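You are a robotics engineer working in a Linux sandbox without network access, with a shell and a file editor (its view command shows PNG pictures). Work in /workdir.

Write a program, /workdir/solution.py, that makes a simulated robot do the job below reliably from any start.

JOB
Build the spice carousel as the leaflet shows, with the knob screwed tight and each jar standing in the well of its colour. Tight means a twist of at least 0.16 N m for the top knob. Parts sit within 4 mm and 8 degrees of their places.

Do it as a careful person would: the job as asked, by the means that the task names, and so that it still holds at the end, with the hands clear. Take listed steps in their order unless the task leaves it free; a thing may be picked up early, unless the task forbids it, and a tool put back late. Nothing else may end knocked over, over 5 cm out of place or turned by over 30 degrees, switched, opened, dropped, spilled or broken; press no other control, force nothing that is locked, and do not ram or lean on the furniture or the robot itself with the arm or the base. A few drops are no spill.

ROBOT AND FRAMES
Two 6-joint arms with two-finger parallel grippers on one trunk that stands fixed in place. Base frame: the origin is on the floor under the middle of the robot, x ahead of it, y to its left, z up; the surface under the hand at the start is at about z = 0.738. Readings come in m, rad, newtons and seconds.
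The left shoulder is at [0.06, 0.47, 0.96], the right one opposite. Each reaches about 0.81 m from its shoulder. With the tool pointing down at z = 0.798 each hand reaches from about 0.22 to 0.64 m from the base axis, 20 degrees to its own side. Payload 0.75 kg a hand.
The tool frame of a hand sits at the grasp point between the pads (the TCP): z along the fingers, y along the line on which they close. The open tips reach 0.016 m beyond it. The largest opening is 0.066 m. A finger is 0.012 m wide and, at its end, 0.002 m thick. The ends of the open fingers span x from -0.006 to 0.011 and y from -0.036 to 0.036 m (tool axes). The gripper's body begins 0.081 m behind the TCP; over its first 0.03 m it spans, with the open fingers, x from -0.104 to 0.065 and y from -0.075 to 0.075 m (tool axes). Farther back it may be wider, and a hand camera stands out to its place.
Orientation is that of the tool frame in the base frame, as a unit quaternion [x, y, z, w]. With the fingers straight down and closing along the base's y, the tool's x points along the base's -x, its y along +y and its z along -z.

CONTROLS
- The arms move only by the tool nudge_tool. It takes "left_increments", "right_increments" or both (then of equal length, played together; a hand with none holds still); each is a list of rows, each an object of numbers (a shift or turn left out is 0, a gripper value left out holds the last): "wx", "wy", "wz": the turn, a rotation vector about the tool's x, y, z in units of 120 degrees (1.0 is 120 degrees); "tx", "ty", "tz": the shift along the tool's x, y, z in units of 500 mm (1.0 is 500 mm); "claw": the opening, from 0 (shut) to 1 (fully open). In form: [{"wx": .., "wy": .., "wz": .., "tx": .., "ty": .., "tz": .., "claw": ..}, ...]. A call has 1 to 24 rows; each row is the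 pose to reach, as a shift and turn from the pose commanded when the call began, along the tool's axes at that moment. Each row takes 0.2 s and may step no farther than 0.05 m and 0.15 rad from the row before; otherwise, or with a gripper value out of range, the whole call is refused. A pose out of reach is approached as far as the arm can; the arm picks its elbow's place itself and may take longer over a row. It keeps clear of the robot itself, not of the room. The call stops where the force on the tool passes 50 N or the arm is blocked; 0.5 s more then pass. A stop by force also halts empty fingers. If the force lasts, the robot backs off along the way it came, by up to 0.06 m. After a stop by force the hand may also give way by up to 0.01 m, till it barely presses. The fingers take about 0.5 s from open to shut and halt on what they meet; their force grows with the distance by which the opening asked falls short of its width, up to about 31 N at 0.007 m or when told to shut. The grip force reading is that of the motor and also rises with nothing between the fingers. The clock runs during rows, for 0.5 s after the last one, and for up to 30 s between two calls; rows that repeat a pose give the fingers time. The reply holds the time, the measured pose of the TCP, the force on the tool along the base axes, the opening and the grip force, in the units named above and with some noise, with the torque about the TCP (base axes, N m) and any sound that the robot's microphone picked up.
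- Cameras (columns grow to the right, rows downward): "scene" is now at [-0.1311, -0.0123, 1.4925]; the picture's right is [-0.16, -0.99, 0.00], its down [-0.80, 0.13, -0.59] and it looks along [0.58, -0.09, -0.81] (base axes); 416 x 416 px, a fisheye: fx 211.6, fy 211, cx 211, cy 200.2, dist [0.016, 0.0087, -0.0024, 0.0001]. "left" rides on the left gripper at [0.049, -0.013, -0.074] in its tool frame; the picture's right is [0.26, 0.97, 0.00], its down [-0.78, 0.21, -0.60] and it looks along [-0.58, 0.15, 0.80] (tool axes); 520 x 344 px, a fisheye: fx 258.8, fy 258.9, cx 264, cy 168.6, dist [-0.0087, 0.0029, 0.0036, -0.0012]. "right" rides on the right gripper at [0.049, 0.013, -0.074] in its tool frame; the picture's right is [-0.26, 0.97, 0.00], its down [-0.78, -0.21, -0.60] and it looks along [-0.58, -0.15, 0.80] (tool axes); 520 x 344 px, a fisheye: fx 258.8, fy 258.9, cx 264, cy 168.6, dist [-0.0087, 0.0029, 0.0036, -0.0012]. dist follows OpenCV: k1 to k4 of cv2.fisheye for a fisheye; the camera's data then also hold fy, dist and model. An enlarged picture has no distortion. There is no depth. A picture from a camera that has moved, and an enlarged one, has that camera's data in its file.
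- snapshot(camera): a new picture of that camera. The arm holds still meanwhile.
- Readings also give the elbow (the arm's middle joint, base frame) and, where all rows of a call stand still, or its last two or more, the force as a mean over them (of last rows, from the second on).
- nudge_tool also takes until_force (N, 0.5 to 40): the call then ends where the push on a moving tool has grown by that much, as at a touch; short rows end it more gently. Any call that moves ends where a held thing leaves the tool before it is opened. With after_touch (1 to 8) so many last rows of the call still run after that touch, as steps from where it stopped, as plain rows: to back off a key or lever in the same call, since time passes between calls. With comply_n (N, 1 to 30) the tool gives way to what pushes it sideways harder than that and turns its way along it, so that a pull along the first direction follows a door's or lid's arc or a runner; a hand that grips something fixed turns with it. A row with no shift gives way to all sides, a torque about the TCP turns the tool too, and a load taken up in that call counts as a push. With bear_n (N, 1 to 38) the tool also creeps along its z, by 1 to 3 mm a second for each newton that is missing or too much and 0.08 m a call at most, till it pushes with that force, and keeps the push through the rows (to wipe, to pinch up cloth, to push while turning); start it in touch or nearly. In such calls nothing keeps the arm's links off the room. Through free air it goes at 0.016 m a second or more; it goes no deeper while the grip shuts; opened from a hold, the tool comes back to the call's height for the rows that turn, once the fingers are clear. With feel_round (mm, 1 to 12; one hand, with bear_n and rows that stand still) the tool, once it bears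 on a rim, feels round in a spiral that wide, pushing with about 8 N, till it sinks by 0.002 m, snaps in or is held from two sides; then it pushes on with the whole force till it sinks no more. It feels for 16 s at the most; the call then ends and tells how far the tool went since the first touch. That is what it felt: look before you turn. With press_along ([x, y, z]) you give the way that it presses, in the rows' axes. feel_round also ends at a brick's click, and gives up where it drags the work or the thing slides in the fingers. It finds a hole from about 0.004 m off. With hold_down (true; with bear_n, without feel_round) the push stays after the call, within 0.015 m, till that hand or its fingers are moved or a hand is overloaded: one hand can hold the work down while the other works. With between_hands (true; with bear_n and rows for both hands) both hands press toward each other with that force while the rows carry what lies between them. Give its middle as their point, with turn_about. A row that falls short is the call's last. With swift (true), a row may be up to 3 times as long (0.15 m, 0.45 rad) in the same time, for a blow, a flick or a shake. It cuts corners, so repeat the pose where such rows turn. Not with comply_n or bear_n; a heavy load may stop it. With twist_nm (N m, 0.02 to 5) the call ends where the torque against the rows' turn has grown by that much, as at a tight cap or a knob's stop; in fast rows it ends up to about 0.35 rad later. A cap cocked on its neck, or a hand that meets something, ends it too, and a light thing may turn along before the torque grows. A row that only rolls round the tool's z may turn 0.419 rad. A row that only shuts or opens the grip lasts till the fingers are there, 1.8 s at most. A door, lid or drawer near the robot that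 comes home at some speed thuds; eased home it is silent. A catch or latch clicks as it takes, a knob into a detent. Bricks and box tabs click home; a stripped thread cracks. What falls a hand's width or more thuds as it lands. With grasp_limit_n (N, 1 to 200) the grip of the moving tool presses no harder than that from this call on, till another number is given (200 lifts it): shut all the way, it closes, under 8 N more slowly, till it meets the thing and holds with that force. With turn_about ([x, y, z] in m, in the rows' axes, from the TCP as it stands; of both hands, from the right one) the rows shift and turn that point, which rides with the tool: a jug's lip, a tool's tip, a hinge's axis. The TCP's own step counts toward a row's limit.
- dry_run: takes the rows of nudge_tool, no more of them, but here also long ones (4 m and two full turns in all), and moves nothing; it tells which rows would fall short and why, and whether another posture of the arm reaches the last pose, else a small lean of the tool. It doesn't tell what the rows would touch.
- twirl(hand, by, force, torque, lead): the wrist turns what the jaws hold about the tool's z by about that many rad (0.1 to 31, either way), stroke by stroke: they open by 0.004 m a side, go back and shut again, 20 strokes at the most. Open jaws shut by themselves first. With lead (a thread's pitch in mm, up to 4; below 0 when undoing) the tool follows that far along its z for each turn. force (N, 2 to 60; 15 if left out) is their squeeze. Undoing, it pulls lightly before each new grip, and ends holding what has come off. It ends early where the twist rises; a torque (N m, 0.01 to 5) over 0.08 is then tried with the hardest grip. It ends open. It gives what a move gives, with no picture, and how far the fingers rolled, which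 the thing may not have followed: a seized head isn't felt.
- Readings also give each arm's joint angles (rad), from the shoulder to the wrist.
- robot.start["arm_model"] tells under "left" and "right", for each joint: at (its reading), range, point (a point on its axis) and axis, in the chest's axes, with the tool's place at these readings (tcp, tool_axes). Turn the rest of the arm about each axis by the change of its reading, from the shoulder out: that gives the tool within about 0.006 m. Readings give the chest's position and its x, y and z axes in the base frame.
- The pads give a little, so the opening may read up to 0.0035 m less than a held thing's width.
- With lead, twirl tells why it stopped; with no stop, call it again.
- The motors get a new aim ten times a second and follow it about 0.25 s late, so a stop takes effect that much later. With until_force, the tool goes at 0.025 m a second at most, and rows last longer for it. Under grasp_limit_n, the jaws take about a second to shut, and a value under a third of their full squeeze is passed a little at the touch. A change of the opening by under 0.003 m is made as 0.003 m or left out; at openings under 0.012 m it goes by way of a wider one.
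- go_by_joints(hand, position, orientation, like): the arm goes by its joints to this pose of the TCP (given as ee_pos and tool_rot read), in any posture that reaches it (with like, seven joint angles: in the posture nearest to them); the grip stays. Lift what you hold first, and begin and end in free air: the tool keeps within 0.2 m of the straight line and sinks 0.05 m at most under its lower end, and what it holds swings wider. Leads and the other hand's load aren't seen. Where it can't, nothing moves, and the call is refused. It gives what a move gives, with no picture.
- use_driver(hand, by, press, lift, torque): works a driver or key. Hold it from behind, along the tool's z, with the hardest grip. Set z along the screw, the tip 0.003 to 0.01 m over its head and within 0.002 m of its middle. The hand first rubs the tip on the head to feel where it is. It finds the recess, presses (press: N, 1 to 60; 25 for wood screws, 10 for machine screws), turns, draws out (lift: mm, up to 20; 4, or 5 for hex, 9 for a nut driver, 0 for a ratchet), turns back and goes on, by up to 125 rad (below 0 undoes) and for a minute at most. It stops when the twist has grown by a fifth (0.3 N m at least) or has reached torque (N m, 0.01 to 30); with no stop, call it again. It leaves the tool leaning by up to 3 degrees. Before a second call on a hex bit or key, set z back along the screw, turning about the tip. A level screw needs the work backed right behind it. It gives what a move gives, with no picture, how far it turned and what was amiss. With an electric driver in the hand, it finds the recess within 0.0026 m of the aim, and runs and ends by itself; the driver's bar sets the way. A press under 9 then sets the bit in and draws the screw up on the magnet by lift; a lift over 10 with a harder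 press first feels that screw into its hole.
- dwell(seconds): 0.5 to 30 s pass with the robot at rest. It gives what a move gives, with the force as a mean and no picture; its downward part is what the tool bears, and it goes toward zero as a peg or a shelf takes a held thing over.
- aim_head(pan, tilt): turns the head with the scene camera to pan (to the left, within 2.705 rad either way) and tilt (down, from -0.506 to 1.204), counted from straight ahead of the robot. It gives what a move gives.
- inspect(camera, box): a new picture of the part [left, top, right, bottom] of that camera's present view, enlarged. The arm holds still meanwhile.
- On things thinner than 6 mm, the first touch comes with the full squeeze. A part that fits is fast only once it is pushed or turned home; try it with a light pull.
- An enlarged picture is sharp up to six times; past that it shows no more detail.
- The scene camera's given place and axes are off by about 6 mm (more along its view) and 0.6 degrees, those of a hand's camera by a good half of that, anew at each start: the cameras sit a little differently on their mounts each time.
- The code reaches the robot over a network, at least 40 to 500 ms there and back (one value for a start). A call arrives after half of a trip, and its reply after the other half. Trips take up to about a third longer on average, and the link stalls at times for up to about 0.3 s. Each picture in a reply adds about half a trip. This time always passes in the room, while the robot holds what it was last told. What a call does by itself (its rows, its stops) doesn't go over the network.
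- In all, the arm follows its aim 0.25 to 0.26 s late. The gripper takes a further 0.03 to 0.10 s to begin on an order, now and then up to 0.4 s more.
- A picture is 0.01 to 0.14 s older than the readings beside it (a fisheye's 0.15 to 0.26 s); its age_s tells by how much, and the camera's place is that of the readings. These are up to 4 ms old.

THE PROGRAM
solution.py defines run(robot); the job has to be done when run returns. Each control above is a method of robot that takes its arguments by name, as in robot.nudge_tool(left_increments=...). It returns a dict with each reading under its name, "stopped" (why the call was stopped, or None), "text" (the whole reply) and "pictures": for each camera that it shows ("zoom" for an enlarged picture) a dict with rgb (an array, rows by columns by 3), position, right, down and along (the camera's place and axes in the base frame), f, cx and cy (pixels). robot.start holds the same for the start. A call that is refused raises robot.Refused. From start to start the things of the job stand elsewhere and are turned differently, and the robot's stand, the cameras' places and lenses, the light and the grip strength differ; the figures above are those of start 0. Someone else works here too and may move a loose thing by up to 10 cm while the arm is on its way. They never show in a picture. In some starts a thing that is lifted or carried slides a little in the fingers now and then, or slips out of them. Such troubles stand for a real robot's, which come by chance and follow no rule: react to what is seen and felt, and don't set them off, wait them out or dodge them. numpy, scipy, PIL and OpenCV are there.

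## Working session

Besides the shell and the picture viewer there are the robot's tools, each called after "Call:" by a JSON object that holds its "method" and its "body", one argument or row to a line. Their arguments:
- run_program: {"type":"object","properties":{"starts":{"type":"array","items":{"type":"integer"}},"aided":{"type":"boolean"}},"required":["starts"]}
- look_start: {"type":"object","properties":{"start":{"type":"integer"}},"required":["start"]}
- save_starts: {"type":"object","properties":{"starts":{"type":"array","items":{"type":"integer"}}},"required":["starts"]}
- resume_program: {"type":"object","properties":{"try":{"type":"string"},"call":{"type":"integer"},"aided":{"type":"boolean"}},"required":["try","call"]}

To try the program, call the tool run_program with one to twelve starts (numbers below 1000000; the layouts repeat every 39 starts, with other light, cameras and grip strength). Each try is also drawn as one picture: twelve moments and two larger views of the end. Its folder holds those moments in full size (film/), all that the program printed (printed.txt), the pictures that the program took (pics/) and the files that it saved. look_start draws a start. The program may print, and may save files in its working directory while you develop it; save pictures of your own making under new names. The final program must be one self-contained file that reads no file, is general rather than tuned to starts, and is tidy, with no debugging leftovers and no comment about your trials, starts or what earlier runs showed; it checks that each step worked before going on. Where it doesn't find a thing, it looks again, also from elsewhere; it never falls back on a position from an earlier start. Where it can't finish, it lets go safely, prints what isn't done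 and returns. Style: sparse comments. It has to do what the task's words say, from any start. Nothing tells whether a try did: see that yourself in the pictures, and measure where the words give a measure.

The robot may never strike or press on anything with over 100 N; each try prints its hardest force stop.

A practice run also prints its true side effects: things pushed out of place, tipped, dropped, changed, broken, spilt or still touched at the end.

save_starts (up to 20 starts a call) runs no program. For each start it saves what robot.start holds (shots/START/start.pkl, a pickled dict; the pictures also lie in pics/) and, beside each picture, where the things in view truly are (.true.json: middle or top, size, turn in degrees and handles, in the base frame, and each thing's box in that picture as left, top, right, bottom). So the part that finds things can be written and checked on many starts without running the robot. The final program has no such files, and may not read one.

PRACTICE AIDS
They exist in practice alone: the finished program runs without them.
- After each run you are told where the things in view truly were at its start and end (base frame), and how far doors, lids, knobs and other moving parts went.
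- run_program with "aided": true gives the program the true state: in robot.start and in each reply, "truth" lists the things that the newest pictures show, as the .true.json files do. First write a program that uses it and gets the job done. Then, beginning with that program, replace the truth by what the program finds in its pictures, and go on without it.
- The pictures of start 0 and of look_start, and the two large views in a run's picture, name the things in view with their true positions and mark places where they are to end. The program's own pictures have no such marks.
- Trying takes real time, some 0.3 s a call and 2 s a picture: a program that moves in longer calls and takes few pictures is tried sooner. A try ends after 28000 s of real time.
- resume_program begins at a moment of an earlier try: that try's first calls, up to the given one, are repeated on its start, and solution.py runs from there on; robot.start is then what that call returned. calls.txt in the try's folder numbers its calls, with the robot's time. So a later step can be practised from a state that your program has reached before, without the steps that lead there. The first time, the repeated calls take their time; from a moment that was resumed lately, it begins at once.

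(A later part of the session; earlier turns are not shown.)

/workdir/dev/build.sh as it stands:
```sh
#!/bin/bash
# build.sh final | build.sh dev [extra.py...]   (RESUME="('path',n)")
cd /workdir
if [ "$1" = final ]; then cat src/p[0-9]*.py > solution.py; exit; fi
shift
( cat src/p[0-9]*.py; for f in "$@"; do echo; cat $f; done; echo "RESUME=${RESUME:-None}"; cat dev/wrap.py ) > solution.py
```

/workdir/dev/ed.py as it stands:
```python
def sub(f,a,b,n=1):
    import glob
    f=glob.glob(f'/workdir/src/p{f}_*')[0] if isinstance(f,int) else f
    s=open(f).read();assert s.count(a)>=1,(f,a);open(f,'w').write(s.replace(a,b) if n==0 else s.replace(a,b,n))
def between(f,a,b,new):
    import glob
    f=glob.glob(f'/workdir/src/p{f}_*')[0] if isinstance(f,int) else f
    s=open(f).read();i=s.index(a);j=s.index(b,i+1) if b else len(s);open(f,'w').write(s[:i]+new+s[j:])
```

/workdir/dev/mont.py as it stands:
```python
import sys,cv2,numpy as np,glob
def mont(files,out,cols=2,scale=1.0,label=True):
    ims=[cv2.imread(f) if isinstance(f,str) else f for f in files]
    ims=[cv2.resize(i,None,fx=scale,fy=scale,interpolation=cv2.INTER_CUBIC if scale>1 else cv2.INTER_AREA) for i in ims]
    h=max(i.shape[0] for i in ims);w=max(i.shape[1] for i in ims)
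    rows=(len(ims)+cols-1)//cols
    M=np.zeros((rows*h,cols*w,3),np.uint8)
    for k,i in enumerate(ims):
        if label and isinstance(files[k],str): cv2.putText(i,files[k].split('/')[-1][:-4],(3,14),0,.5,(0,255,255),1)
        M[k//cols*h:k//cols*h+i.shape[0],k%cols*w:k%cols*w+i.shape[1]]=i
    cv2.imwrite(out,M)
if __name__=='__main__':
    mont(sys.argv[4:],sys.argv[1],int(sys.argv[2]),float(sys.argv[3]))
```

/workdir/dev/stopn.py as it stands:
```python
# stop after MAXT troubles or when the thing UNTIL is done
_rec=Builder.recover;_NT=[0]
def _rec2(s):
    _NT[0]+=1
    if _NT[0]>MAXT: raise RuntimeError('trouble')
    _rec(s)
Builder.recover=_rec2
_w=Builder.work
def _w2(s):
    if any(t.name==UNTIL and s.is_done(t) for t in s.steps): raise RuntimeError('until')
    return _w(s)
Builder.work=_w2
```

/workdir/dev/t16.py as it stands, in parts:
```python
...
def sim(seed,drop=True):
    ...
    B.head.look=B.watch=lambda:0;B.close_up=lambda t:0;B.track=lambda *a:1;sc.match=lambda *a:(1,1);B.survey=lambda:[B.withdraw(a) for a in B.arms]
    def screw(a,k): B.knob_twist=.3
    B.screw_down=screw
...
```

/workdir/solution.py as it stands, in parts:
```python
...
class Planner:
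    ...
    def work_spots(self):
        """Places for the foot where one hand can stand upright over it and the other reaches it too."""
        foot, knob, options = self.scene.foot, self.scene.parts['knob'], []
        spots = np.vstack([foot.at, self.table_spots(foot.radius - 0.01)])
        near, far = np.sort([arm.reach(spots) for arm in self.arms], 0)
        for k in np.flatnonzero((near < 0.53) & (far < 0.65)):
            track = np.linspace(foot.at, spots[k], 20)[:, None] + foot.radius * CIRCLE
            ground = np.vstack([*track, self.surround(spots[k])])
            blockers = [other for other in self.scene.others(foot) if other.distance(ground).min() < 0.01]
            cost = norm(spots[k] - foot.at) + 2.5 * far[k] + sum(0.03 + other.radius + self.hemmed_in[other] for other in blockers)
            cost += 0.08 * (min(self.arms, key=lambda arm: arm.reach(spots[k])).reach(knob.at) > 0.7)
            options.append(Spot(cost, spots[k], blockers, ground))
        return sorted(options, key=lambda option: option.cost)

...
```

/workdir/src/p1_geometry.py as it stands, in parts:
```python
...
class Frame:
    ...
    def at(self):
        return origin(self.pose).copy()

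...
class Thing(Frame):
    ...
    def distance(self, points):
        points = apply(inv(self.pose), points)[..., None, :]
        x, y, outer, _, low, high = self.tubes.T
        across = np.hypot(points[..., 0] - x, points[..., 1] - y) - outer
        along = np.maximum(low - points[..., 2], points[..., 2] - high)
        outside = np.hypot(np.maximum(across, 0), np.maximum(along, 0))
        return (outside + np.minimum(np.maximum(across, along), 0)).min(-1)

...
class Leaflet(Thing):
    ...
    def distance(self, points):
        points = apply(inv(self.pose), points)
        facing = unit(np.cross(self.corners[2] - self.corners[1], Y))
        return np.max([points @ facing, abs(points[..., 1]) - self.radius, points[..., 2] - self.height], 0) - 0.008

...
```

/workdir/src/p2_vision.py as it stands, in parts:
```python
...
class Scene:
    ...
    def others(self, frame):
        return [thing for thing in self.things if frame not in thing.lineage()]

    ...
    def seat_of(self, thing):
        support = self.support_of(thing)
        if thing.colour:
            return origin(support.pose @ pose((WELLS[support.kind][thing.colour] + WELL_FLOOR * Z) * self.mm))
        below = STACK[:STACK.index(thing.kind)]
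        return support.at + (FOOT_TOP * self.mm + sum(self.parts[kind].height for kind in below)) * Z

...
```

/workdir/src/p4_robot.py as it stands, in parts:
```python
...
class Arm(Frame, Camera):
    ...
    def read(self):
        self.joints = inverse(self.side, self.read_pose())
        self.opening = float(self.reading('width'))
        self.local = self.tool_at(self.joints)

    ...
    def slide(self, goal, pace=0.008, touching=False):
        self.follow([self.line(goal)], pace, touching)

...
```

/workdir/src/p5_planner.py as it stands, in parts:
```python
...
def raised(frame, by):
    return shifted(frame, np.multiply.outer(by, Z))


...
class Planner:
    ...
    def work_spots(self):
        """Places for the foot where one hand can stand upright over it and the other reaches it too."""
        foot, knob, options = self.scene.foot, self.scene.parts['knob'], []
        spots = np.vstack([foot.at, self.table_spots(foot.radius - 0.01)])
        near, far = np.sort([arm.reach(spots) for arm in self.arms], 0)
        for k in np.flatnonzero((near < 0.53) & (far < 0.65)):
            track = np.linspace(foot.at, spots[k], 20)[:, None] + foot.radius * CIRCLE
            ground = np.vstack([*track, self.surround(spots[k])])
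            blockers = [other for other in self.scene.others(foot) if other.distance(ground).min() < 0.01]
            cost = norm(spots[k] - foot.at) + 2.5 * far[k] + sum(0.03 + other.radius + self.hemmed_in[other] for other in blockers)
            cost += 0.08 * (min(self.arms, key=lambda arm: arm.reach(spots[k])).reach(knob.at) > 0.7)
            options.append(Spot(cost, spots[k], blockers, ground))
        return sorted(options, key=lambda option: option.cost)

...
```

```bash
cd /workdir && cat src/p2*; sed -n 1,368p src/p1* | grep -n "def \|^class \|^[A-Z_, ]* = " | head -90
```

```text
# ---------------------------------------------------------------- pictures

Outline = namedtuple('Outline', 'points pixels normals share')


def sample(image, pixels):
    grid = pixels.reshape(len(pixels), -1, 2).astype(np.float32)
    values = cv2.remap(image, grid, None, cv2.INTER_LINEAR, borderMode=cv2.BORDER_REPLICATE)
    return values.reshape(pixels.shape[:-1] + (-1,))


def given_pose(picture):
    axes = np.column_stack([picture['right'], picture['down'], picture['along']])
    return pose(picture['position'], Rotation.from_matrix(axes).as_rotvec())


class View(Frame):
    """A picture. Its parent is where the calibration puts the camera."""

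    def __init__(self, picture, rig, joints=None, blocks=()):
        super().__init__(Frame())
        self.rig, self.joints, self.given = rig, joints, given_pose(picture)
        self.focal = np.array([picture['f'], picture.get('fy', picture['f'])])
        self.centre = np.array([picture['cx'], picture['cy']])
        self.lens = picture.get('dist')
        self.image = cv2.GaussianBlur(picture['rgb'].astype(np.float32), (0, 0), 0.7)
        self.size = np.array(self.image.shape[1::-1])
        self.fields = {}
        self.recalibrate()
        self.screens = [ConvexHull(apply(inv(self.pose), block)).equations for block in blocks]

    def recalibrate(self):
        self.parent.local = self.rig.camera_pose(self, self.rig.error)

    def rig_jacobian(self):
        step = 1e-6
        errors = self.rig.error + step * np.eye(len(self.rig.error))
        moves = self.rig.camera_pose(self, errors) @ inv(self.parent.local)
        return np.hstack([origin(moves), turn_of(moves)]).T / step

    def project(self, points):
        seen = (points - self.at) @ self.pose[:3, :3]
        if self.lens is None:
            return self.centre + self.focal * seen[..., :2] / np.maximum(seen[..., 2:], 1e-4)
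        angle = np.minimum(np.arctan2(norm(seen[..., :2], axis=-1), seen[..., 2]), 1.6)
        radius = angle * np.polyval(np.r_[self.lens[::-1], 1], angle ** 2)
        return self.centre + self.focal * unit(seen[..., :2]) * radius[..., None]

    def on_plane(self, pixels, z):
        flat = (pixels - self.centre) / self.focal
        if self.lens is not None:
            angles = np.linspace(0, 1.4, 200)
            radii = angles * np.polyval(np.r_[self.lens[::-1], 1], angles ** 2)
            flat = unit(flat) * np.tan(np.interp(norm(flat, axis=-1, keepdims=True), radii, angles))
        ray = flat @ self.pose[:3, :2].T + axis_of(self.pose)
        return self.at + ray * (z - self.at[2]) / np.minimum(ray[..., 2:], -1e-3)

    def inside(self, pixels):
        framed = ((pixels > 3) & (pixels < self.size - 4)).all(-1)
        return framed if self.lens is None else framed & (norm((pixels - self.centre) / self.focal, axis=-1) < 1.02)

    def screened(self, points):
        """Which points the robot itself hides."""
        rays, out = apply(inv(self.pose), points), np.zeros(len(points), bool)
        for planes in self.screens:
            slope = rays @ planes[:, :3].T + 1e-12
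            cut = (1.2 * MM - planes[:, 3]) / slope
            out |= np.where(slope < 0, cut, 0).max(1) < np.minimum(np.where(slope > 0, cut, 1).min(1), 1)
        return out

    def edge_field(self, blur):
        """Edge directions as doubled angles, of length near 1 on any clear edge."""
        if blur not in self.fields:
            if blur:
                self.fields[blur] = cv2.GaussianBlur(self.edge_field(0), (0, 0), blur)
            else:
                gx, gy = (cv2.Sobel(self.image, -1, *order) / 8 for order in ((1, 0), (0, 1)))
                xx, yy, xy = (gx * gx).sum(2), (gy * gy).sum(2), (gx * gy).sum(2)
                power = xx + yy
                floor = 6 + 4 * np.median(power) + 0.3 * cv2.dilate(power, np.ones((5, 5)))
                field = 1.3 * np.dstack([xx - yy, 2 * xy]) / (power + floor)[..., None]
                self.fields[0] = field * self.inside(np.dstack(np.meshgrid(*map(np.arange, self.size))))[..., None]
        return self.fields[blur]

    def nearest_edges(self, outline, window):
        """How far along its normal each outline point finds an edge, and how clear that is."""
        steps = np.arange(-window - 1.5, window + 1.51, 0.5)
        line = outline.pixels[:, None] + steps[:, None] * outline.normals[:, None]
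        along = outline.normals[:, None, ::-1] * [1, -1]
        profile = sum(sample(self.image, line + k * along) for k in (-1, 0, 1)) / 3
        slope = cv2.GaussianBlur(norm(profile[:, 2:] - profile[:, :-2], axis=2), (5, 1), 0.8)
        before, here, after, steps = slope[:, :-2], slope[:, 1:-1], slope[:, 2:], steps[2:-2]
        merit = ((here > before) & (here >= after)) * np.sqrt(here) * np.exp(-(steps / window) ** 2)
        best = np.arange(len(merit)), merit.argmax(1)
        curve = np.minimum(before[best] - 2 * here[best] + after[best], -1e-6)
        offset = steps[best[1]] + np.clip(0.25 * (before[best] - after[best]) / curve, -0.5, 0.5)
        found = outline.pixels + offset[:, None] * outline.normals
        aligned = (sample(self.edge_field(0), found) * doubled(outline.normals)).sum(1)
        return offset, (merit[best] > 0) * np.clip(2.5 * aligned - 0.5, 0, 1)


def doubled(normals):
    return np.column_stack([normals[:, 0] ** 2 - normals[:, 1] ** 2, 2 * normals[:, 0] * normals[:, 1]])


class Scene:
    """What is known of the table and the kit, and the means to fit that to pictures."""

    def __init__(self):
        self.table = Frame(local=pose(0.74 * Z))
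        self.parts = {kind: Thing(kind) for kind in TUBES if kind != 'jar'}
        self.jars = {colour: Thing('jar', colour) for colour in LOWER + UPPER}
        self.kit = list(self.parts.values()) + list(self.jars.values())
        self.foot, self.leaflet = self.parts['foot'], Leaflet()
        self.random = np.random.default_rng(0)

    @property
    def things(self):
        return [thing for thing in self.kit + [self.leaflet] if thing.known]

    @property
    def mm(self):
        return self.foot.scale * MM

    def set_scale(self, scale):
        for thing in self.kit:
            thing.scale = scale

    def riding(self, frame):
        return [thing for thing in self.things if frame in thing.lineage()]

    def others(self, frame):
        return [thing for thing in self.things if frame not in thing.lineage()]

    def support_of(self, thing):
        if thing.colour:
            return self.parts['large tray' if thing.colour in LOWER else 'small tray']
        return self.foot

    def seat_of(self, thing):
        support = self.support_of(thing)
        if thing.colour:
            return origin(support.pose @ pose((WELLS[support.kind][thing.colour] + WELL_FLOOR * Z) * self.mm))
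        below = STACK[:STACK.index(thing.kind)]
        return support.at + (FOOT_TOP * self.mm + sum(self.parts[kind].height for kind in below)) * Z

    def mouth_of(self, thing):
        """Where a thing first meets its well or the rod."""
        if thing.colour:
            return self.seat_of(thing) + (WELL_RIM - WELL_FLOOR) * self.mm * Z
        return self.foot.top

    def trays_on(self, frame):
        return [thing for thing in self.riding(frame) if thing.kind in WELLS]

    def freedom(self, thing, slip):
        """The doubts of a thing that may have slid by `slip` mm, and of the trays that turn on it."""
        doubts = {thing: spread(slip, yaw=5)[[2, 1, 0, 5, 4, 3]] if thing.lying else spread(slip)}
        for tray in self.trays_on(thing):
            doubts[tray] = doubts.get(tray, 0) + spread(yaw=4)
        return doubts

    def hidden(self, points, eye, things):
        out = np.zeros(len(points), bool)
        rays = unit(points - eye)
        for thing in things:
            to = thing.middle - eye
            near = ~out & (to @ to - (rays @ to) ** 2 < thing.bulk ** 2)
            if near.any():
                out[near] = thing.hides(points[near], eye)
        return out

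    def visible(self, view, points, thing):
        seen = view.inside(view.project(points))
        if seen.any():
            others = [thing] + [other for other in self.things if other is not thing]
            seen[seen] = ~(view.screened(points[seen]) | self.hidden(points[seen], view.at, others))
        return seen

    def outline(self, view, thing, alone=False):
        frame, eye = thing.pose, view.at
        spacing = max(3 * norm(thing.middle - eye) / view.focal[0], 1.2 * MM)
        points, tangents = thing.outline(apply(inv(frame), eye[None])[0], spacing)
        points, tangents = apply(frame, points), tangents @ frame[:3, :3].T
        seen = ~thing.hides(points, eye) if alone else self.visible(view, points, thing)
        points, pixels = points[seen], view.project(points[seen])
        along = unit(view.project(points + 1e-4 * tangents[seen]) - pixels)
        return Outline(points, pixels, along[:, ::-1] * [1, -1], seen.mean())

    def outlines(self, views, things):
        for view, thing in itertools.product(views, things):
            margin = 1.5 * view.focal[0] * thing.bulk / norm(thing.middle - view.at)
            if (abs(view.project(thing.middle) - view.size / 2) < view.size / 2 + margin).all():
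                outline = self.outline(view, thing)
                if len(outline.points) > 5:
                    yield view, thing, outline

    def match(self, views, things):
        """The share of the visible outline that lies on edges, and how much outline is visible."""
        hits, share = [], 0.0
        for view, _, outline in self.outlines(views, things):
            offset, clear = view.nearest_edges(outline, 2)
            hits.append(clear * (abs(offset) < 1.5))
            share += outline.share
        return (np.concatenate(hits).mean() if hits else 0.0), share

    def search(self, views, frame, doubt, things=None):
        """Moves a thing's or a view's frame, within about its doubt, to where the outlines fit best."""
        seen = {}
        for view, _, outline in self.outlines(views, things or self.riding(frame)):
            seen.setdefault(view, []).append(np.hstack([outline.points, doubled(outline.normals)]))
        if not seen:
            return
        seen = {view: self.random.permutation(np.vstack(rows))[:160] for view, rows in seen.items()}
        count = 200 * int(np.count_nonzero(doubt))
        tries = self.random.normal(size=(3 * count, 6)) * doubt
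        tries[0] = 0
        for blur, shrink in ((2.5, 0.4), (1.5, 0.2), (1.5, 0.1), (0, 0.05), (0, 0)):
            moves = pose(tries[:, :3], tries[:, 3:])
            moves = frame.pose @ (inv(moves) if frame in views else moves) @ inv(frame.pose)
            score = sum((sample(view.edge_field(blur), view.project(apply(moves, rows[:, :3]))) * rows[:, 3:]).sum((1, 2))
                        for view, rows in seen.items())
            best = tries[np.argsort(0.15 * ((tries / (doubt + 1e-9)) ** 2).sum(1) - score)[:count // 20]]
            tries = np.vstack([best, np.repeat(best, 20, 0) + self.random.normal(size=(count, 6)) * doubt * shrink])
        frame.local = frame.local @ pose(best[0, :3], best[0, 3:])

    def fit(self, views, things, doubts, windows=(4, 3, 2, 1.5), rigs=(), scale_doubt=0.0):
        """Least squares on the edges, for the frames in `doubts`, the errors of `rigs` and the kit's scale."""
        priors = {**doubts, **{rig: rig.error_doubt for rig in rigs}, 'scale': np.array([scale_doubt])}
        ends = np.cumsum([len(prior) for prior in priors.values()])
        slots = {key: slice(end - len(prior), end) for (key, prior), end in zip(priors.items(), ends)}
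        sigma = np.concatenate(list(priors.values())) + 1e-12
        state = np.zeros(len(sigma))
        for rig in rigs:
            state[slots[rig]] = rig.error
        for view in set(views) & set(doubts):
            state[slots[view]] = np.r_[origin(view.local), turn_of(view.local)]
        state /= sigma
        for window in windows:
            rig_moves = {view: view.rig_jacobian() for view in views if view.rig in rigs}
            blocks = []
            for view, thing, outline in self.outlines(views, things):
                chain = np.zeros((7, len(sigma)))
                chain[6, slots['scale']] = 1
                for sign, frames in ((1, thing.lineage()), (-1, view.lineage())):
                    for frame in set(frames) & set(doubts):
                        chain[:6, slots[frame]] += sign * frame.adjoint()
                if view in rig_moves:
                    chain[:6, slots[view.rig]] = -rig_moves[view]
                nudged = view.project(outline.points + 1e-6 * np.eye(3)[:, None])
                pull = ((nudged - outline.pixels) * outline.normals).sum(2).T / 1e-6
                slopes = np.column_stack([pull, np.cross(outline.points, pull), ((outline.points - thing.at) * pull).sum(1)])
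                offset, clear = view.nearest_edges(outline, window)
                blocks.append((slopes, chain * sigma, offset, clear / (1 + (0.4 * MM * norm(pull, axis=1)) ** 2)))
            step = np.zeros(len(sigma))
            for softness in (1.0, 0.6, 0.4, 0.3, 0.3):
                trust = np.ones(len(sigma))
                for view in set(rig_moves) & set(doubts):
                    trust[slots[view]] = 1 / (1 + ((state + step)[slots[view]] ** 2).sum() / 20)
                normal, gradient = np.diag(trust), -trust * state
                for slopes, chain, offset, weight in blocks:
                    weight = weight / (1 + ((offset - slopes @ (chain @ step)) / (softness * window)) ** 2)
                    normal += chain.T @ (slopes.T * weight @ slopes) @ chain
                    gradient += chain.T @ (slopes.T @ (weight * offset))
                step = np.linalg.solve(normal, gradient)
            state += step
            step *= sigma
            for frame in doubts:
                frame.local = frame.local @ pose(*step[slots[frame]].reshape(2, 3))
            for rig in rigs:
                rig.error = rig.error + step[slots[rig]]
            for view in rig_moves:
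                view.recalibrate()
            self.set_scale(self.foot.scale * (1 + step[-1]))


19:MM = 1e-3
20:DEG = np.pi / 180
21:X, Y, Z = np.eye(3)
24:class Trouble(Exception):
30:def pose(shift=(0, 0, 0), turn=(0, 0, 0)):
39:def about(axis, angle):
43:def origin(frame):
47:def axis_of(frame):
51:def turn_of(frame):
55:def tilt_of(frame):
59:def apply(frame, points):
63:def shifted(frame, by):
67:def unit(vectors):
71:def bearing_of(vector):
75:def level(angle):
79:def upright(frame, at):
86:def spread(xy=0.0, z=0.0, tilt=0.0, yaw=0.0):
91:class Frame:
92:    def __init__(self, parent=None, local=None):
97:    def pose(self):
101:    def at(self):
104:    def attach(self, parent, where=None):
108:    def lineage(self):
111:    def adjoint(self):
119:STACK = ('bearing', 'large tray', 'column', 'small tray', 'knob')
120:LOWER = ('red', 'yellow', 'green', 'blue', 'white')
121:UPPER = ('orange', 'purple', 'black', 'pink')
122:WELLS = {'large tray': dict(zip(LOWER, 56 * level(np.arange(5) * 72 * DEG))),
124:WELL_FLOOR, WELL_RIM, FOOT_TOP = 5.0, 16.8, 20.2
127:def tray_tubes(kind, radius, height):
134:TUBES = {
146:class Thing(Frame):
147:    def __init__(self, kind, colour=None):
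156:    def known(self):
160:    def lying(self):
164:    def tubes(self):
168:    def height(self):
172:    def radius(self):
176:    def grip_width(self):
180:    def middle(self):
184:    def top(self):
188:    def bulk(self):
191:    def outline(self, eye, spacing):
219:    def hides(self, points, eye):
234:    def distance(self, points):
242:    def pieces(self):
248:    def skin(self):
252:class Leaflet(Thing):
257:    def __init__(self):
262:    def outline(self, eye, spacing):
267:    def hides(self, points, eye):
271:    def middle(self):
274:    def distance(self, points):
279:    def pieces(self):
285:UPPER_ARM, ELBOW_OFFSET, FOREARM, HAND = 0.30585, 0.19595, 0.3, 0.1997
286:JOINT_LOW = np.array([-3.0, -1.2, 0.42, -2.8, 0.2, -2.9])
287:JOINT_HIGH = np.array([3.0, 1.2, 2.85, 2.8, 2.12, 2.9])
288:JOINT_STIFFNESS = np.array([60, 200, 160, 75, 150, 10])
289:DECK_FRONT, DECK_TOP = 0.2, 0.85
290:FULL_OPENING, PAD = 0.066, 0.01 * Z
293:def box(xs, ys, zs):
298:def hand_blocks(side, opening_mm):
312:def hand_skin(side, opening_mm):
324:def shoulder_of(side):
329:def forward(side, joints):
338:def inverse(side, tool):
349:def joint_loads(joints):
362:def yield_per_newton(side, joints):
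```

```bash
cd /workdir && sed -n 117,145p src/p1*; sed -n 250,325p src/p1*; python3 - <<'E'
exec(open('dev/ed.py').read())
sub('dev/t16.py',"def screw(a,k): B.knob_twist=.3","def screw(a,k): B.knob_twist=.3;a.slide(raised(a.pose,sc.seat_of(k)[2]-k.at[2]))")
sub(5,"""            blockers = [other for other in self.scene.others(foot) if other.distance(ground).min() < 0.01]
""","""            blockers = [other for other in filter(self.loose, self.scene.kit) if other.distance(ground).min() < 0.01]
""")
E
cat dev/load.py; time python3 dev/t16.py 1 2
```

```text
# ---------------------------------------------------------------- the kit

STACK = ('bearing', 'large tray', 'column', 'small tray', 'knob')
LOWER = ('red', 'yellow', 'green', 'blue', 'white')
UPPER = ('orange', 'purple', 'black', 'pink')
WELLS = {'large tray': dict(zip(LOWER, 56 * level(np.arange(5) * 72 * DEG))),
         'small tray': dict(zip(UPPER, 48 * level(np.arange(4) * 90 * DEG)))}
WELL_FLOOR, WELL_RIM, FOOT_TOP = 5.0, 16.8, 20.2


def tray_tubes(kind, radius, height):
    wells = [(x, y, 25.3, 22.1, WELL_FLOOR, WELL_RIM, 'tbh') for x, y, _ in WELLS[kind].values()]
    return [(0, 0, 14, 5.2, WELL_FLOOR, height, 'tsh'), (0, 0, radius, 0, 0, WELL_FLOOR, 'tb')] + wells


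# Upright tubes: x, y, outer and inner radius, bottom, top (mm, before the kit's scale is
# measured) and which edges show: top, bottom, sides, hole. The first tube is the one to grip.
TUBES = {
    'foot': [(0, 0, 4.95, 0, FOOT_TOP, 203.5, 's'), (0, 0, 3.9, 0, 204, 217.6, 'ts'),
             (0, 0, 66, 0, 0, 8, 'tbs'), (0, 0, 42, 0, 8, 13, ''), (0, 0, 22, 0, 13, 18, '')],
    'bearing': [(0, 0, 20.7, 5.3, 0, 9.9, 'tbsh')],
    'large tray': tray_tubes('large tray', 85.5, 34.1),
    'column': [(0, 0, 13.75, 5.3, 0.4, 61.5, 'tbs'), (0, 0, 12, 5.3, 0, 62, '')],
    'small tray': tray_tubes('small tray', 77.5, 78),
    'knob': [(0, 0, 15.4, 0, 16, 19.5, 'ts'), (0, 0, 16.2, 0, 6.2, 16, 'bs'), (0, 0, 9, 0, 0, 6.2, '')],
    'jar': [(0, 0, 20.8, 0, 55, 67.7, 'tbs'), (0, 0, 20.9, 0, 12, 40, 's'), (0, 0, 20, 0, 0, 55, '')],
}




class Leaflet(Thing):
    """The A3 sheet that leans on its stand; its origin is the middle of the lower edge."""
    height, radius, bulk = 0.265, 0.21, 0.3
    corners = np.array([[0, -210, 4], [0, 210, 4], [152, 210, 265], [152, -210, 265]]) * MM

    def __init__(self):
        Frame.__init__(self)
        self.kind = self.name = 'leaflet'
        self.colour = None

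    def outline(self, eye, spacing):
        sides = np.roll(self.corners, -1, 0) - self.corners
        shares = np.linspace(0.02, 0.98, 35)[:, None, None]
        return np.vstack(self.corners + shares * sides), np.tile(unit(sides), (len(shares), 1))

    def hides(self, points, eye):
        return np.zeros(len(points), bool)

    @property
    def middle(self):
        return apply(self.pose, self.corners).mean(0)

    def distance(self, points):
        points = apply(inv(self.pose), points)
        facing = unit(np.cross(self.corners[2] - self.corners[1], Y))
        return np.max([points @ facing, abs(points[..., 1]) - self.radius, points[..., 2] - self.height], 0) - 0.008

    def pieces(self):
        yield self.outline(None, None)[0]


# ---------------------------------------------------------------- the robot's build

UPPER_ARM, ELBOW_OFFSET, FOREARM, HAND = 0.30585, 0.19595, 0.3, 0.1997
JOINT_LOW = np.array([-3.0, -1.2, 0.42, -2.8, 0.2, -2.9])
JOINT_HIGH = np.array([3.0, 1.2, 2.85, 2.8, 2.12, 2.9])
JOINT_STIFFNESS = np.array([60, 200, 160, 75, 150, 10])
DECK_FRONT, DECK_TOP = 0.2, 0.85
FULL_OPENING, PAD = 0.066, 0.01 * Z


def box(xs, ys, zs):
    return np.array(list(itertools.product(xs, ys, zs))) * MM


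@functools.lru_cache(maxsize=None)
def hand_blocks(side, opening_mm):
    """Corners of the convex blocks that make up a hand, in tool axes; the camera is last."""
    half = opening_mm / 2
    knuckle = box((-26, 26), (half + 6, half + 27), [-45])
    finger = [np.vstack([box((-6, 6), (half, half + 2.5), [16]), knuckle]),
              np.vstack([knuckle, box((-20, 20), (half + 6, half + 26), [-81])])]
    bracket = np.vstack([box([-30], (-22, 22), (-116, -140)), box([-107], (-23, 23), (-104, -135))])
    return finger + [block * [1, -1, 1] for block in finger] + [
        box((-20, 20), (-75, 75), (-80, -96)), box((-28, 31), (-75, 75), (-94, -101)),
        box((-33, 24), (-26, 26), (-100, -220)), bracket,
        box((25, 65), (side * 14 - 13, side * 14 + 13), (-65, -88))]


@functools.lru_cache(maxsize=None)
def hand_skin(side, opening_mm):
    points = []
    for block in hand_blocks(side, opening_mm):
        corners = block.reshape(2, 2, 2, 3)
        sizes = [norm(np.diff(corners, axis=k), axis=-1).max() for k in range(3)]
        grid = np.array(list(itertools.product(*[np.linspace(0, 1, 2 + int(s / 0.014)) for s in sizes])))
        grid = grid[(grid % 1 == 0).any(1)]
        shares = np.stack([1 - grid, grid], -1)
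        points.append(np.einsum('na,nb,nc,abcd->nd', shares[:, 0], shares[:, 1], shares[:, 2], corners))
    return np.vstack(points)


def shoulder_of(side):
    """`side` is 1 for the right arm and -1 for the left."""
import pickle,time,sys,glob,os
for _f in sorted(glob.glob('/workdir/src/p[0-9]*.py')): exec(compile(open(_f).read(),_f,'exec'))
np.set_printoptions(precision=2,suppress=True,linewidth=220)
NAMES={'carousel foot':'foot','thrust bearing':'bearing','wooden column':'column','large carousel tray':'large tray','small carousel tray':'small tray','top knob':'knob'}
NAMES.update({s+' jar':c+' jar' for s,c in zip('paprika turmeric oregano cumin ginger cayenne sumac cloves nutmeg'.split(),LOWER+UPPER)})
def tpose(t): return pose([*t['centre'][:2],t['foot_top_z'][0]],Z*(t['yaw']-90)*DEG)
def readlog(run):
    st,log=pickle.load(open(f'/workdir/runs/{run}/log.pkl','rb'))
    T={}
    for r in [st]+[e[2] for e in log if not isinstance(e[2],str)]:
        for t in r.get('truth',[]):
            if t['name'] in NAMES: T.setdefault(NAMES[t['name']],t)
    return st,log,T
def views_of(run):
    st,log,T=readlog(run)
    class R: start=st
    link=Link(R);cams={'left':Arm(link,'left'),'right':Arm(link,'right')};cams['scene']=Head(link,list(cams.values()));V=[]
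    for n,k,r in log:
        link.readings.update(r);cams['left'].read();cams['right'].read()
        if n in('snapshot','inspect'): V.append(cams[k['camera']].view_of(r['pictures']['zoom' if n=='inspect' else k['camera']]))
    return cams,V,T
def draw(sc,v,things=None,z=1):
    im=cv2.resize(v.image,None,fx=z,fy=z,interpolation=cv2.INTER_CUBIC).clip(0,255).astype(np.uint8)[...,::-1].copy()
    for _,t,o in sc.outlines([v],things or sc.things):
        off,cl=v.nearest_edges(o,2)
        for p,g in zip(o.pixels,cl*(abs(off)<1.5)):
            x,y=np.round((p+.5)*z-.5).astype(int);im[y:y+1+(z>1),x:x+1+(z>1)]=(0,255,0) if g>.5 else (255,0,255)
    return im
sys.path.insert(0,'/workdir/dev')
from mont import mont
takes 17.0 18
real	0m33.117s
user	0m33.081s
sys	0m0.124s
```

```bash
cd /workdir && python3 - <<'E'
exec(open('dev/ed.py').read())
sub(5,"""        for k in np.flatnonzero((near < 0.53) & (far < 0.65)):
""","""        roomy = self.scene.leaflet.distance(spots) > 0.1 if self.scene.leaflet.known else True
        for k in np.flatnonzero((near < 0.53) & (far < 0.65) & roomy):
""")
E
cp -r src bak/src_c; echo "MAXT=5;UNTIL=''" > /tmp/o.py; dev/build.sh dev dev/trace.py /tmp/o.py dev/stopn.py
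(OMP_NUM_THREADS=1 nohup python3 dev/t16.py $(seq 0 77) > /tmp/t16_a.txt 2>&1 &) ; sleep 1; python3 -c "import ast;ast.parse(open('solution.py').read())"
```

```text
(no output)
```

Call:
{"method": "run_program", "body": {
  "starts": [2,3,6,8,9,10],
  "aided": true
}}

```text
start 2: the program ran to its end; ended at 1121 s after 717 calls; force stops 0; side effects: none; picture: runs/037_start2/film.png
truly, at the start (base frame, m): carousel foot middle [0.469, 0.103, 0.843], turned -172.0 degrees; wooden column middle [0.547, -0.007, 0.77], turned 61.0 degrees; paprika jar middle [0.302, 0.534, 0.772], turned -24.0 degrees; turmeric jar middle [0.372, -0.164, 0.772], turned -35.0 degrees; oregano jar middle [0.422, 0.504, 0.772], turned 111.0 degrees; cumin jar middle [0.377, -0.305, 0.772], turned -155.0 degrees; ginger jar middle [0.327, -0.025, 0.772], turned -3.0 degrees; large carousel tray middle [0.572, 0.463, 0.756], turned 170.0 degrees; cayenne jar middle [0.478, -0.116, 0.772], turned 26.0 degrees; sumac jar middle [0.353, 0.246, 0.772], turned 169.0 degrees; cloves jar middle [0.333, 0.112, 0.772], turned 83.0 degrees; nutmeg jar middle [0.509, 0.334, 0.772], turned 99.0 degrees; small carousel tray middle [0.624, -0.224, 0.777], turned 0.0 degrees; top knob middle [0.483, -0.046, 0.75], turned 39.0 degrees; leaflet middle [0.77, 0.097, 0.873], turned -85.0 degrees
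truly, at the end (base frame, m): carousel foot middle [0.469, 0.103, 0.843], turned -172.0 degrees; thrust bearing middle [0.609, 0.106, 0.745], turned 131.0 degrees; wooden column middle [0.547, -0.007, 0.77], turned 61.0 degrees; paprika jar middle [0.302, 0.534, 0.772], turned -24.0 degrees; turmeric jar middle [0.372, -0.164, 0.772], turned -35.0 degrees; oregano jar middle [0.422, 0.504, 0.772], turned 111.0 degrees; cumin jar middle [0.377, -0.305, 0.772], turned -155.0 degrees; ginger jar middle [0.338, -0.094, 0.772], turned -13.0 degrees; large carousel tray middle [0.572, 0.463, 0.756], turned 170.0 degrees; cayenne jar middle [0.478, -0.116, 0.772], turned 26.0 degrees; sumac jar middle [0.353, 0.246, 0.772], turned 169.0 degrees; cloves jar middle [0.333, 0.112, 0.772], turned 83.0 degrees; nutmeg jar middle [0.509, 0.334, 0.772], turned 99.0 degrees; small carousel tray middle [0.624, -0.224, 0.777], turned 0.0 degrees; top knob middle [0.483, -0.046, 0.75], turned 39.0 degrees; leaflet middle [0.77, 0.097, 0.873], turned -85.0 degrees
Looking again, since the bearing is not where it was thought to be.
Looking again, since the bearing is not where it was thought to be.
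Looking again, since the bearing is not where it was thought to be.
Looking again, since a part that is due cannot be seen.
Looking again, since the bearing is not where it was thought to be.
Looking again, since the bearing is not where it was thought to be.
[('build', 1848), ('_rec2', 1955)] RuntimeError('trouble')
calls 717 cpu 84

start 3: the program ran to its end; ended at 1497 s after 1073 calls; force stops 0; side effects: none; picture: runs/037_start3/film.png
truly, at the start (base frame, m): carousel foot middle [0.48, -0.062, 0.836], turned -109.0 degrees; thrust bearing middle [0.347, -0.013, 0.739], turned 65.0 degrees; wooden column middle [0.502, -0.252, 0.763], turned -82.0 degrees; paprika jar middle [0.333, 0.294, 0.766], turned -123.0 degrees; turmeric jar middle [0.31, -0.479, 0.766], turned -117.0 degrees; oregano jar middle [0.619, 0.269, 0.766], turned 64.0 degrees; cumin jar middle [0.38, -0.262, 0.766], turned -115.0 degrees; ginger jar middle [0.286, -0.157, 0.766], turned 104.0 degrees; large carousel tray middle [0.528, 0.132, 0.75], turned -178.0 degrees; cayenne jar middle [0.417, -0.172, 0.766], turned 152.0 degrees; sumac jar middle [0.588, -0.151, 0.766], turned -21.0 degrees; cloves jar middle [0.32, 0.103, 0.766], turned -146.0 degrees; nutmeg jar middle [0.558, 0.303, 0.766], turned 178.0 degrees; small carousel tray middle [0.484, -0.45, 0.771], turned 126.0 degrees; top knob middle [0.361, -0.125, 0.743], turned -161.0 degrees
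truly, at the end (base frame, m): carousel foot middle [0.343, 0.015, 0.836], turned -122.0 degrees; wooden column middle [0.343, 0.015, 0.823], turned 8.0 degrees; turmeric jar middle [0.306, 0.051, 0.799], turned -54.0 degrees; oregano jar middle [0.297, -0.009, 0.799], turned 109.0 degrees; cumin jar middle [0.351, -0.037, 0.799], turned -43.0 degrees; ginger jar middle [0.394, 0.007, 0.799], turned -176.0 degrees; large carousel tray middle [0.343, 0.015, 0.778], turned 153.0 degrees; cayenne jar middle [0.331, 0.059, 0.888], turned -140.0 degrees; sumac jar middle [0.3, 0.004, 0.888], turned 0.0 degrees; cloves jar middle [0.355, -0.029, 0.888], turned -176.0 degrees; nutmeg jar middle [0.386, 0.027, 0.888], turned -141.0 degrees; small carousel tray middle [0.343, 0.015, 0.888], turned -165.0 degrees; top knob middle [0.343, 0.015, 0.936], turned -106.0 degrees
Looking again, since the bearing is not where it was thought to be.
The carousel is built; the knob took 0.29 N m.
calls 1073 cpu 92

start 6: the program ran to its end; ended at 1171 s after 802 calls; force stops 0; side effects: none; picture: runs/037_start6/film.png
truly, at the start (base frame, m): carousel foot middle [0.445, -0.107, 0.851], turned 177.0 degrees; thrust bearing middle [0.422, 0.169, 0.742], turned -141.0 degrees; wooden column middle [0.481, -0.304, 0.77], turned 34.0 degrees; paprika jar middle [0.332, -0.246, 0.773], turned 11.0 degrees; turmeric jar middle [0.398, -0.36, 0.773], turned 30.0 degrees; oregano jar middle [0.635, 0.11, 0.773], turned -127.0 degrees; cumin jar middle [0.572, -0.279, 0.773], turned 133.0 degrees; ginger jar middle [0.307, -0.102, 0.773], turned 36.0 degrees; large carousel tray middle [0.573, 0.253, 0.755], turned 175.0 degrees; cayenne jar middle [0.475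, -0.228, 0.773], turned -85.0 degrees; sumac jar middle [0.341, 0.031, 0.773], turned 49.0 degrees; cloves jar middle [0.582, -0.034, 0.773], turned 86.0 degrees; nutmeg jar middle [0.305, 0.298, 0.773], turned 8.0 degrees; small carousel tray middle [0.574, -0.449, 0.778], turned 139.0 degrees; top knob middle [0.442, 0.089, 0.748], turned 56.0 degrees
truly, at the end (base frame, m): carousel foot middle [0.362, -0.031, 0.851], turned 173.0 degrees; paprika jar middle [0.405, 0.009, 0.81], turned -165.0 degrees; turmeric jar middle [0.336, 0.023, 0.81], turned 13.0 degrees; oregano jar middle [0.304, -0.038, 0.81], turned -116.0 degrees; cumin jar middle [0.352, -0.088, 0.81], turned -125.0 degrees; ginger jar middle [0.414, -0.058, 0.81], turned 114.0 degrees; large carousel tray middle [0.362, -0.031, 0.786], turned 133.0 degrees; cayenne jar middle [0.475, -0.228, 0.773], turned -85.0 degrees; sumac jar middle [0.307, 0.095, 0.773], turned 59.0 degrees; cloves jar middle [0.582, -0.034, 0.773], turned 86.0 degrees; nutmeg jar middle [0.305, 0.298, 0.773], turned 8.0 degrees; small carousel tray middle [0.362, -0.031, 0.91], turned -158.0 degrees; top knob middle [0.442, 0.089, 0.748], turned 56.0 degrees
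Looking again, since the left arm stopped: stopped in row 5 (left hand): the held thing left the tool; the commanded pose is now the measured one.
Looking again, since the bearing is not seen in its place.
Looking again, since the place of the knob is out of reach.
Looking again, since the place of the knob is out of reach.
Looking again, since the place of the knob is out of reach.
Looking again, since the place of the knob is out of reach.
[('build', 1848), ('_rec2', 1955)] RuntimeError('trouble')
calls 802 cpu 87

start 8: the program ran to its end; ended at 628 s after 434 calls; force stops 0; side effects: none; picture: runs/037_start8/film.png
truly, at the start (base frame, m): carousel foot middle [0.499, 0.041, 0.849], turned -84.0 degrees; thrust bearing middle [0.539, 0.258, 0.751], turned -33.0 degrees; wooden column middle [0.636, 0.137, 0.776], turned -116.0 degrees; paprika jar middle [0.349, 0.224, 0.778], turned -170.0 degrees; turmeric jar middle [0.32, -0.192, 0.778], turned 151.0 degrees; oregano jar middle [0.458, 0.412, 0.778], turned 123.0 degrees; cumin jar middle [0.358, -0.096, 0.778], turned -22.0 degrees; ginger jar middle [0.445, -0.332, 0.778], turned 12.0 degrees; large carousel tray middle [0.627, 0.386, 0.762], turned 4.0 degrees; cayenne jar middle [0.619, 0.054, 0.778], turned -121.0 degrees; sumac jar middle [0.466, 0.156, 0.778], turned 74.0 degrees; cloves jar middle [0.364, 0.001, 0.778], turned -100.0 degrees; nutmeg jar middle [0.347, 0.309, 0.778], turned 177.0 degrees; small carousel tray middle [0.648, -0.277, 0.783], turned -161.0 degrees; top knob middle [0.639, -0.038, 0.756], turned -133.0 degrees
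truly, at the end (base frame, m): carousel foot middle [0.371, 0.046, 0.849], turned -114.0 degrees; thrust bearing middle [0.37, 0.046, 0.771], turned 36.0 degrees; wooden column middle [0.636, 0.137, 0.776], turned -116.0 degrees; paprika jar middle [0.349, 0.224, 0.778], turned -170.0 degrees; turmeric jar middle [0.32, -0.192, 0.778], turned 151.0 degrees; oregano jar middle [0.458, 0.412, 0.778], turned 123.0 degrees; cumin jar middle [0.358, -0.096, 0.778], turned -22.0 degrees; ginger jar middle [0.445, -0.332, 0.778], turned 12.0 degrees; large carousel tray middle [0.627, 0.386, 0.762], turned 4.0 degrees; cayenne jar middle [0.619, 0.054, 0.778], turned -121.0 degrees; sumac jar middle [0.466, 0.156, 0.778], turned 74.0 degrees; cloves jar middle [0.47, -0.109, 0.778], turned -120.0 degrees; nutmeg jar middle [0.347, 0.309, 0.778], turned 177.0 degrees; small carousel tray middle [0.648, -0.277, 0.783], turned -161.0 degrees; top knob middle [0.639, -0.038, 0.756], turned -133.0 degrees; leaflet middle [0.84, 0.068, 0.879], turned -90.0 degrees
Looking again, since the purple jar is not where it was thought to be.
Looking again, since the left arm stopped: stopped in row 2 (left hand): the held thing left the tool; the commanded pose is now the measured one.
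Looking again, since the large tray is not where it was thought to be.
Looking again, since the large tray is not where it was thought to be.
Looking again, since the large tray is not where it was thought to be.
Looking again, since the large tray is not where it was thought to be.
Looking again, since the large tray is not where it was thought to be.
[('build', 1848), ('_rec2', 1955)] RuntimeError('trouble')
calls 434 cpu 79

start 9: the program ran to its end; ended at 1952 s after 1096 calls; force stops 0; side effects: none; picture: runs/037_start9/film.png
truly, at the start (base frame, m): carousel foot middle [0.475, 0.041, 0.852], turned -99.0 degrees; thrust bearing middle [0.358, 0.145, 0.748], turned -79.0 degrees; wooden column middle [0.287, -0.282, 0.774], turned 27.0 degrees; paprika jar middle [0.309, -0.023, 0.777], turned 6.0 degrees; turmeric jar middle [0.29, 0.114, 0.777], turned 93.0 degrees; oregano jar middle [0.353, 0.306, 0.777], turned 56.0 degrees; cumin jar middle [0.286, -0.164, 0.777], turned 143.0 degrees; ginger jar middle [0.597, -0.023, 0.777], turned -77.0 degrees; large carousel tray middle [0.554, 0.361, 0.76], turned 73.0 degrees; cayenne jar middle [0.592, 0.053, 0.777], turned 57.0 degrees; sumac jar middle [0.559, 0.213, 0.777], turned -173.0 degrees; cloves jar middle [0.436, 0.197, 0.777], turned 106.0 degrees; nutmeg jar middle [0.334, 0.422, 0.777], turned 120.0 degrees; small carousel tray middle [0.557, -0.208, 0.782], turned -77.0 degrees; top knob middle [0.345, 0.218, 0.753], turned -59.0 degrees
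truly, at the end (base frame, m): carousel foot middle [0.328, 0.02, 0.852], turned -92.0 degrees; wooden column middle [0.327, 0.02, 0.838], turned -33.0 degrees; paprika jar middle [0.353, -0.03, 0.812], turned 13.0 degrees; turmeric jar middle [0.383, 0.028, 0.812], turned 39.0 degrees; cumin jar middle [0.28, 0.048, 0.812], turned 110.0 degrees; ginger jar middle [0.289, -0.018, 0.812], turned -89.0 degrees; large carousel tray middle [0.328, 0.021, 0.79], turned 26.0 degrees; cayenne jar middle [0.291, -0.009, 0.908], turned 97.0 degrees; sumac jar middle [0.358, -0.017, 0.908], turned 177.0 degrees; cloves jar middle [0.365, 0.05, 0.908], turned 45.0 degrees; nutmeg jar middle [0.298, 0.057, 0.908], turned 81.0 degrees; small carousel tray middle [0.328, 0.02, 0.908], turned -51.0 degrees; top knob middle [0.328, 0.02, 0.958], turned 174.0 degrees
Looking again, since the small tray is not where it was thought to be.
The carousel is built; the knob took 0.27 N m.
calls 1096 cpu 121

start 10: the program ran to its end; ended at 1235 s after 738 calls; force stops 0; side effects: none; picture: runs/037_start10/film.png
truly, at the start (base frame, m): carousel foot middle [0.491, 0.042, 0.844], turned 64.0 degrees; thrust bearing middle [0.521, -0.095, 0.742], turned 3.0 degrees; wooden column middle [0.323, 0.089, 0.768], turned 142.0 degrees; paprika jar middle [0.312, 0.195, 0.771], turned -170.0 degrees; turmeric jar middle [0.272, -0.334, 0.771], turned 48.0 degrees; oregano jar middle [0.47, 0.248, 0.771], turned -105.0 degrees; cumin jar middle [0.286, -0.025, 0.771], turned -112.0 degrees; ginger jar middle [0.425, -0.155, 0.771], turned -104.0 degrees; large carousel tray middle [0.688, 0.275, 0.754], turned 21.0 degrees; cayenne jar middle [0.601,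 -0.134, 0.771], turned -97.0 degrees; sumac jar middle [0.382, 0.197, 0.771], turned 55.0 degrees; cloves jar middle [0.661, 0.029, 0.771], turned 8.0 degrees; nutmeg jar middle [0.403, 0.301, 0.771], turned -74.0 degrees; small carousel tray middle [0.42, -0.36, 0.776], turned 92.0 degrees; top knob middle [0.388, -0.072, 0.747], turned 109.0 degrees
truly, at the end (base frame, m): carousel foot middle [0.29, 0.002, 0.844], turned 74.0 degrees; thrust bearing middle [0.291, 0.002, 0.763], turned 101.0 degrees; wooden column middle [0.135, 0.14, 0.059], turned 80.0 degrees; paprika jar middle [0.312, 0.195, 0.771], turned -170.0 degrees; turmeric jar middle [0.272, -0.334, 0.771], turned 48.0 degrees; oregano jar middle [0.47, 0.248, 0.771], turned -105.0 degrees; cumin jar middle [0.294, -0.127, 0.771], turned -123.0 degrees; ginger jar middle [0.388, -0.188, 0.771], turned -103.0 degrees; large carousel tray middle [0.688, 0.275, 0.754], turned 21.0 degrees; cayenne jar middle [0.601, -0.134, 0.771], turned -97.0 degrees; sumac jar middle [0.382, 0.197, 0.771], turned 55.0 degrees; cloves jar middle [0.661, 0.029, 0.771], turned 8.0 degrees; nutmeg jar middle [0.403, 0.301, 0.771], turned -74.0 degrees; small carousel tray middle [0.42, -0.36, 0.776], turned 92.0 degrees; top knob middle [0.388, -0.072, 0.747], turned 109.0 degrees
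Looking again, since the column is not where it was thought to be.
Looking again, since the column is not where it was thought to be.
Looking again, since the column is not where it was thought to be.
Looking again, since the column is not where it was thought to be.
Looking again, since the column is not where it was thought to be.
Looking again, since the column is not where it was thought to be.
[('build', 1848), ('_rec2', 1955)] RuntimeError('trouble')
calls 738 cpu 392
```

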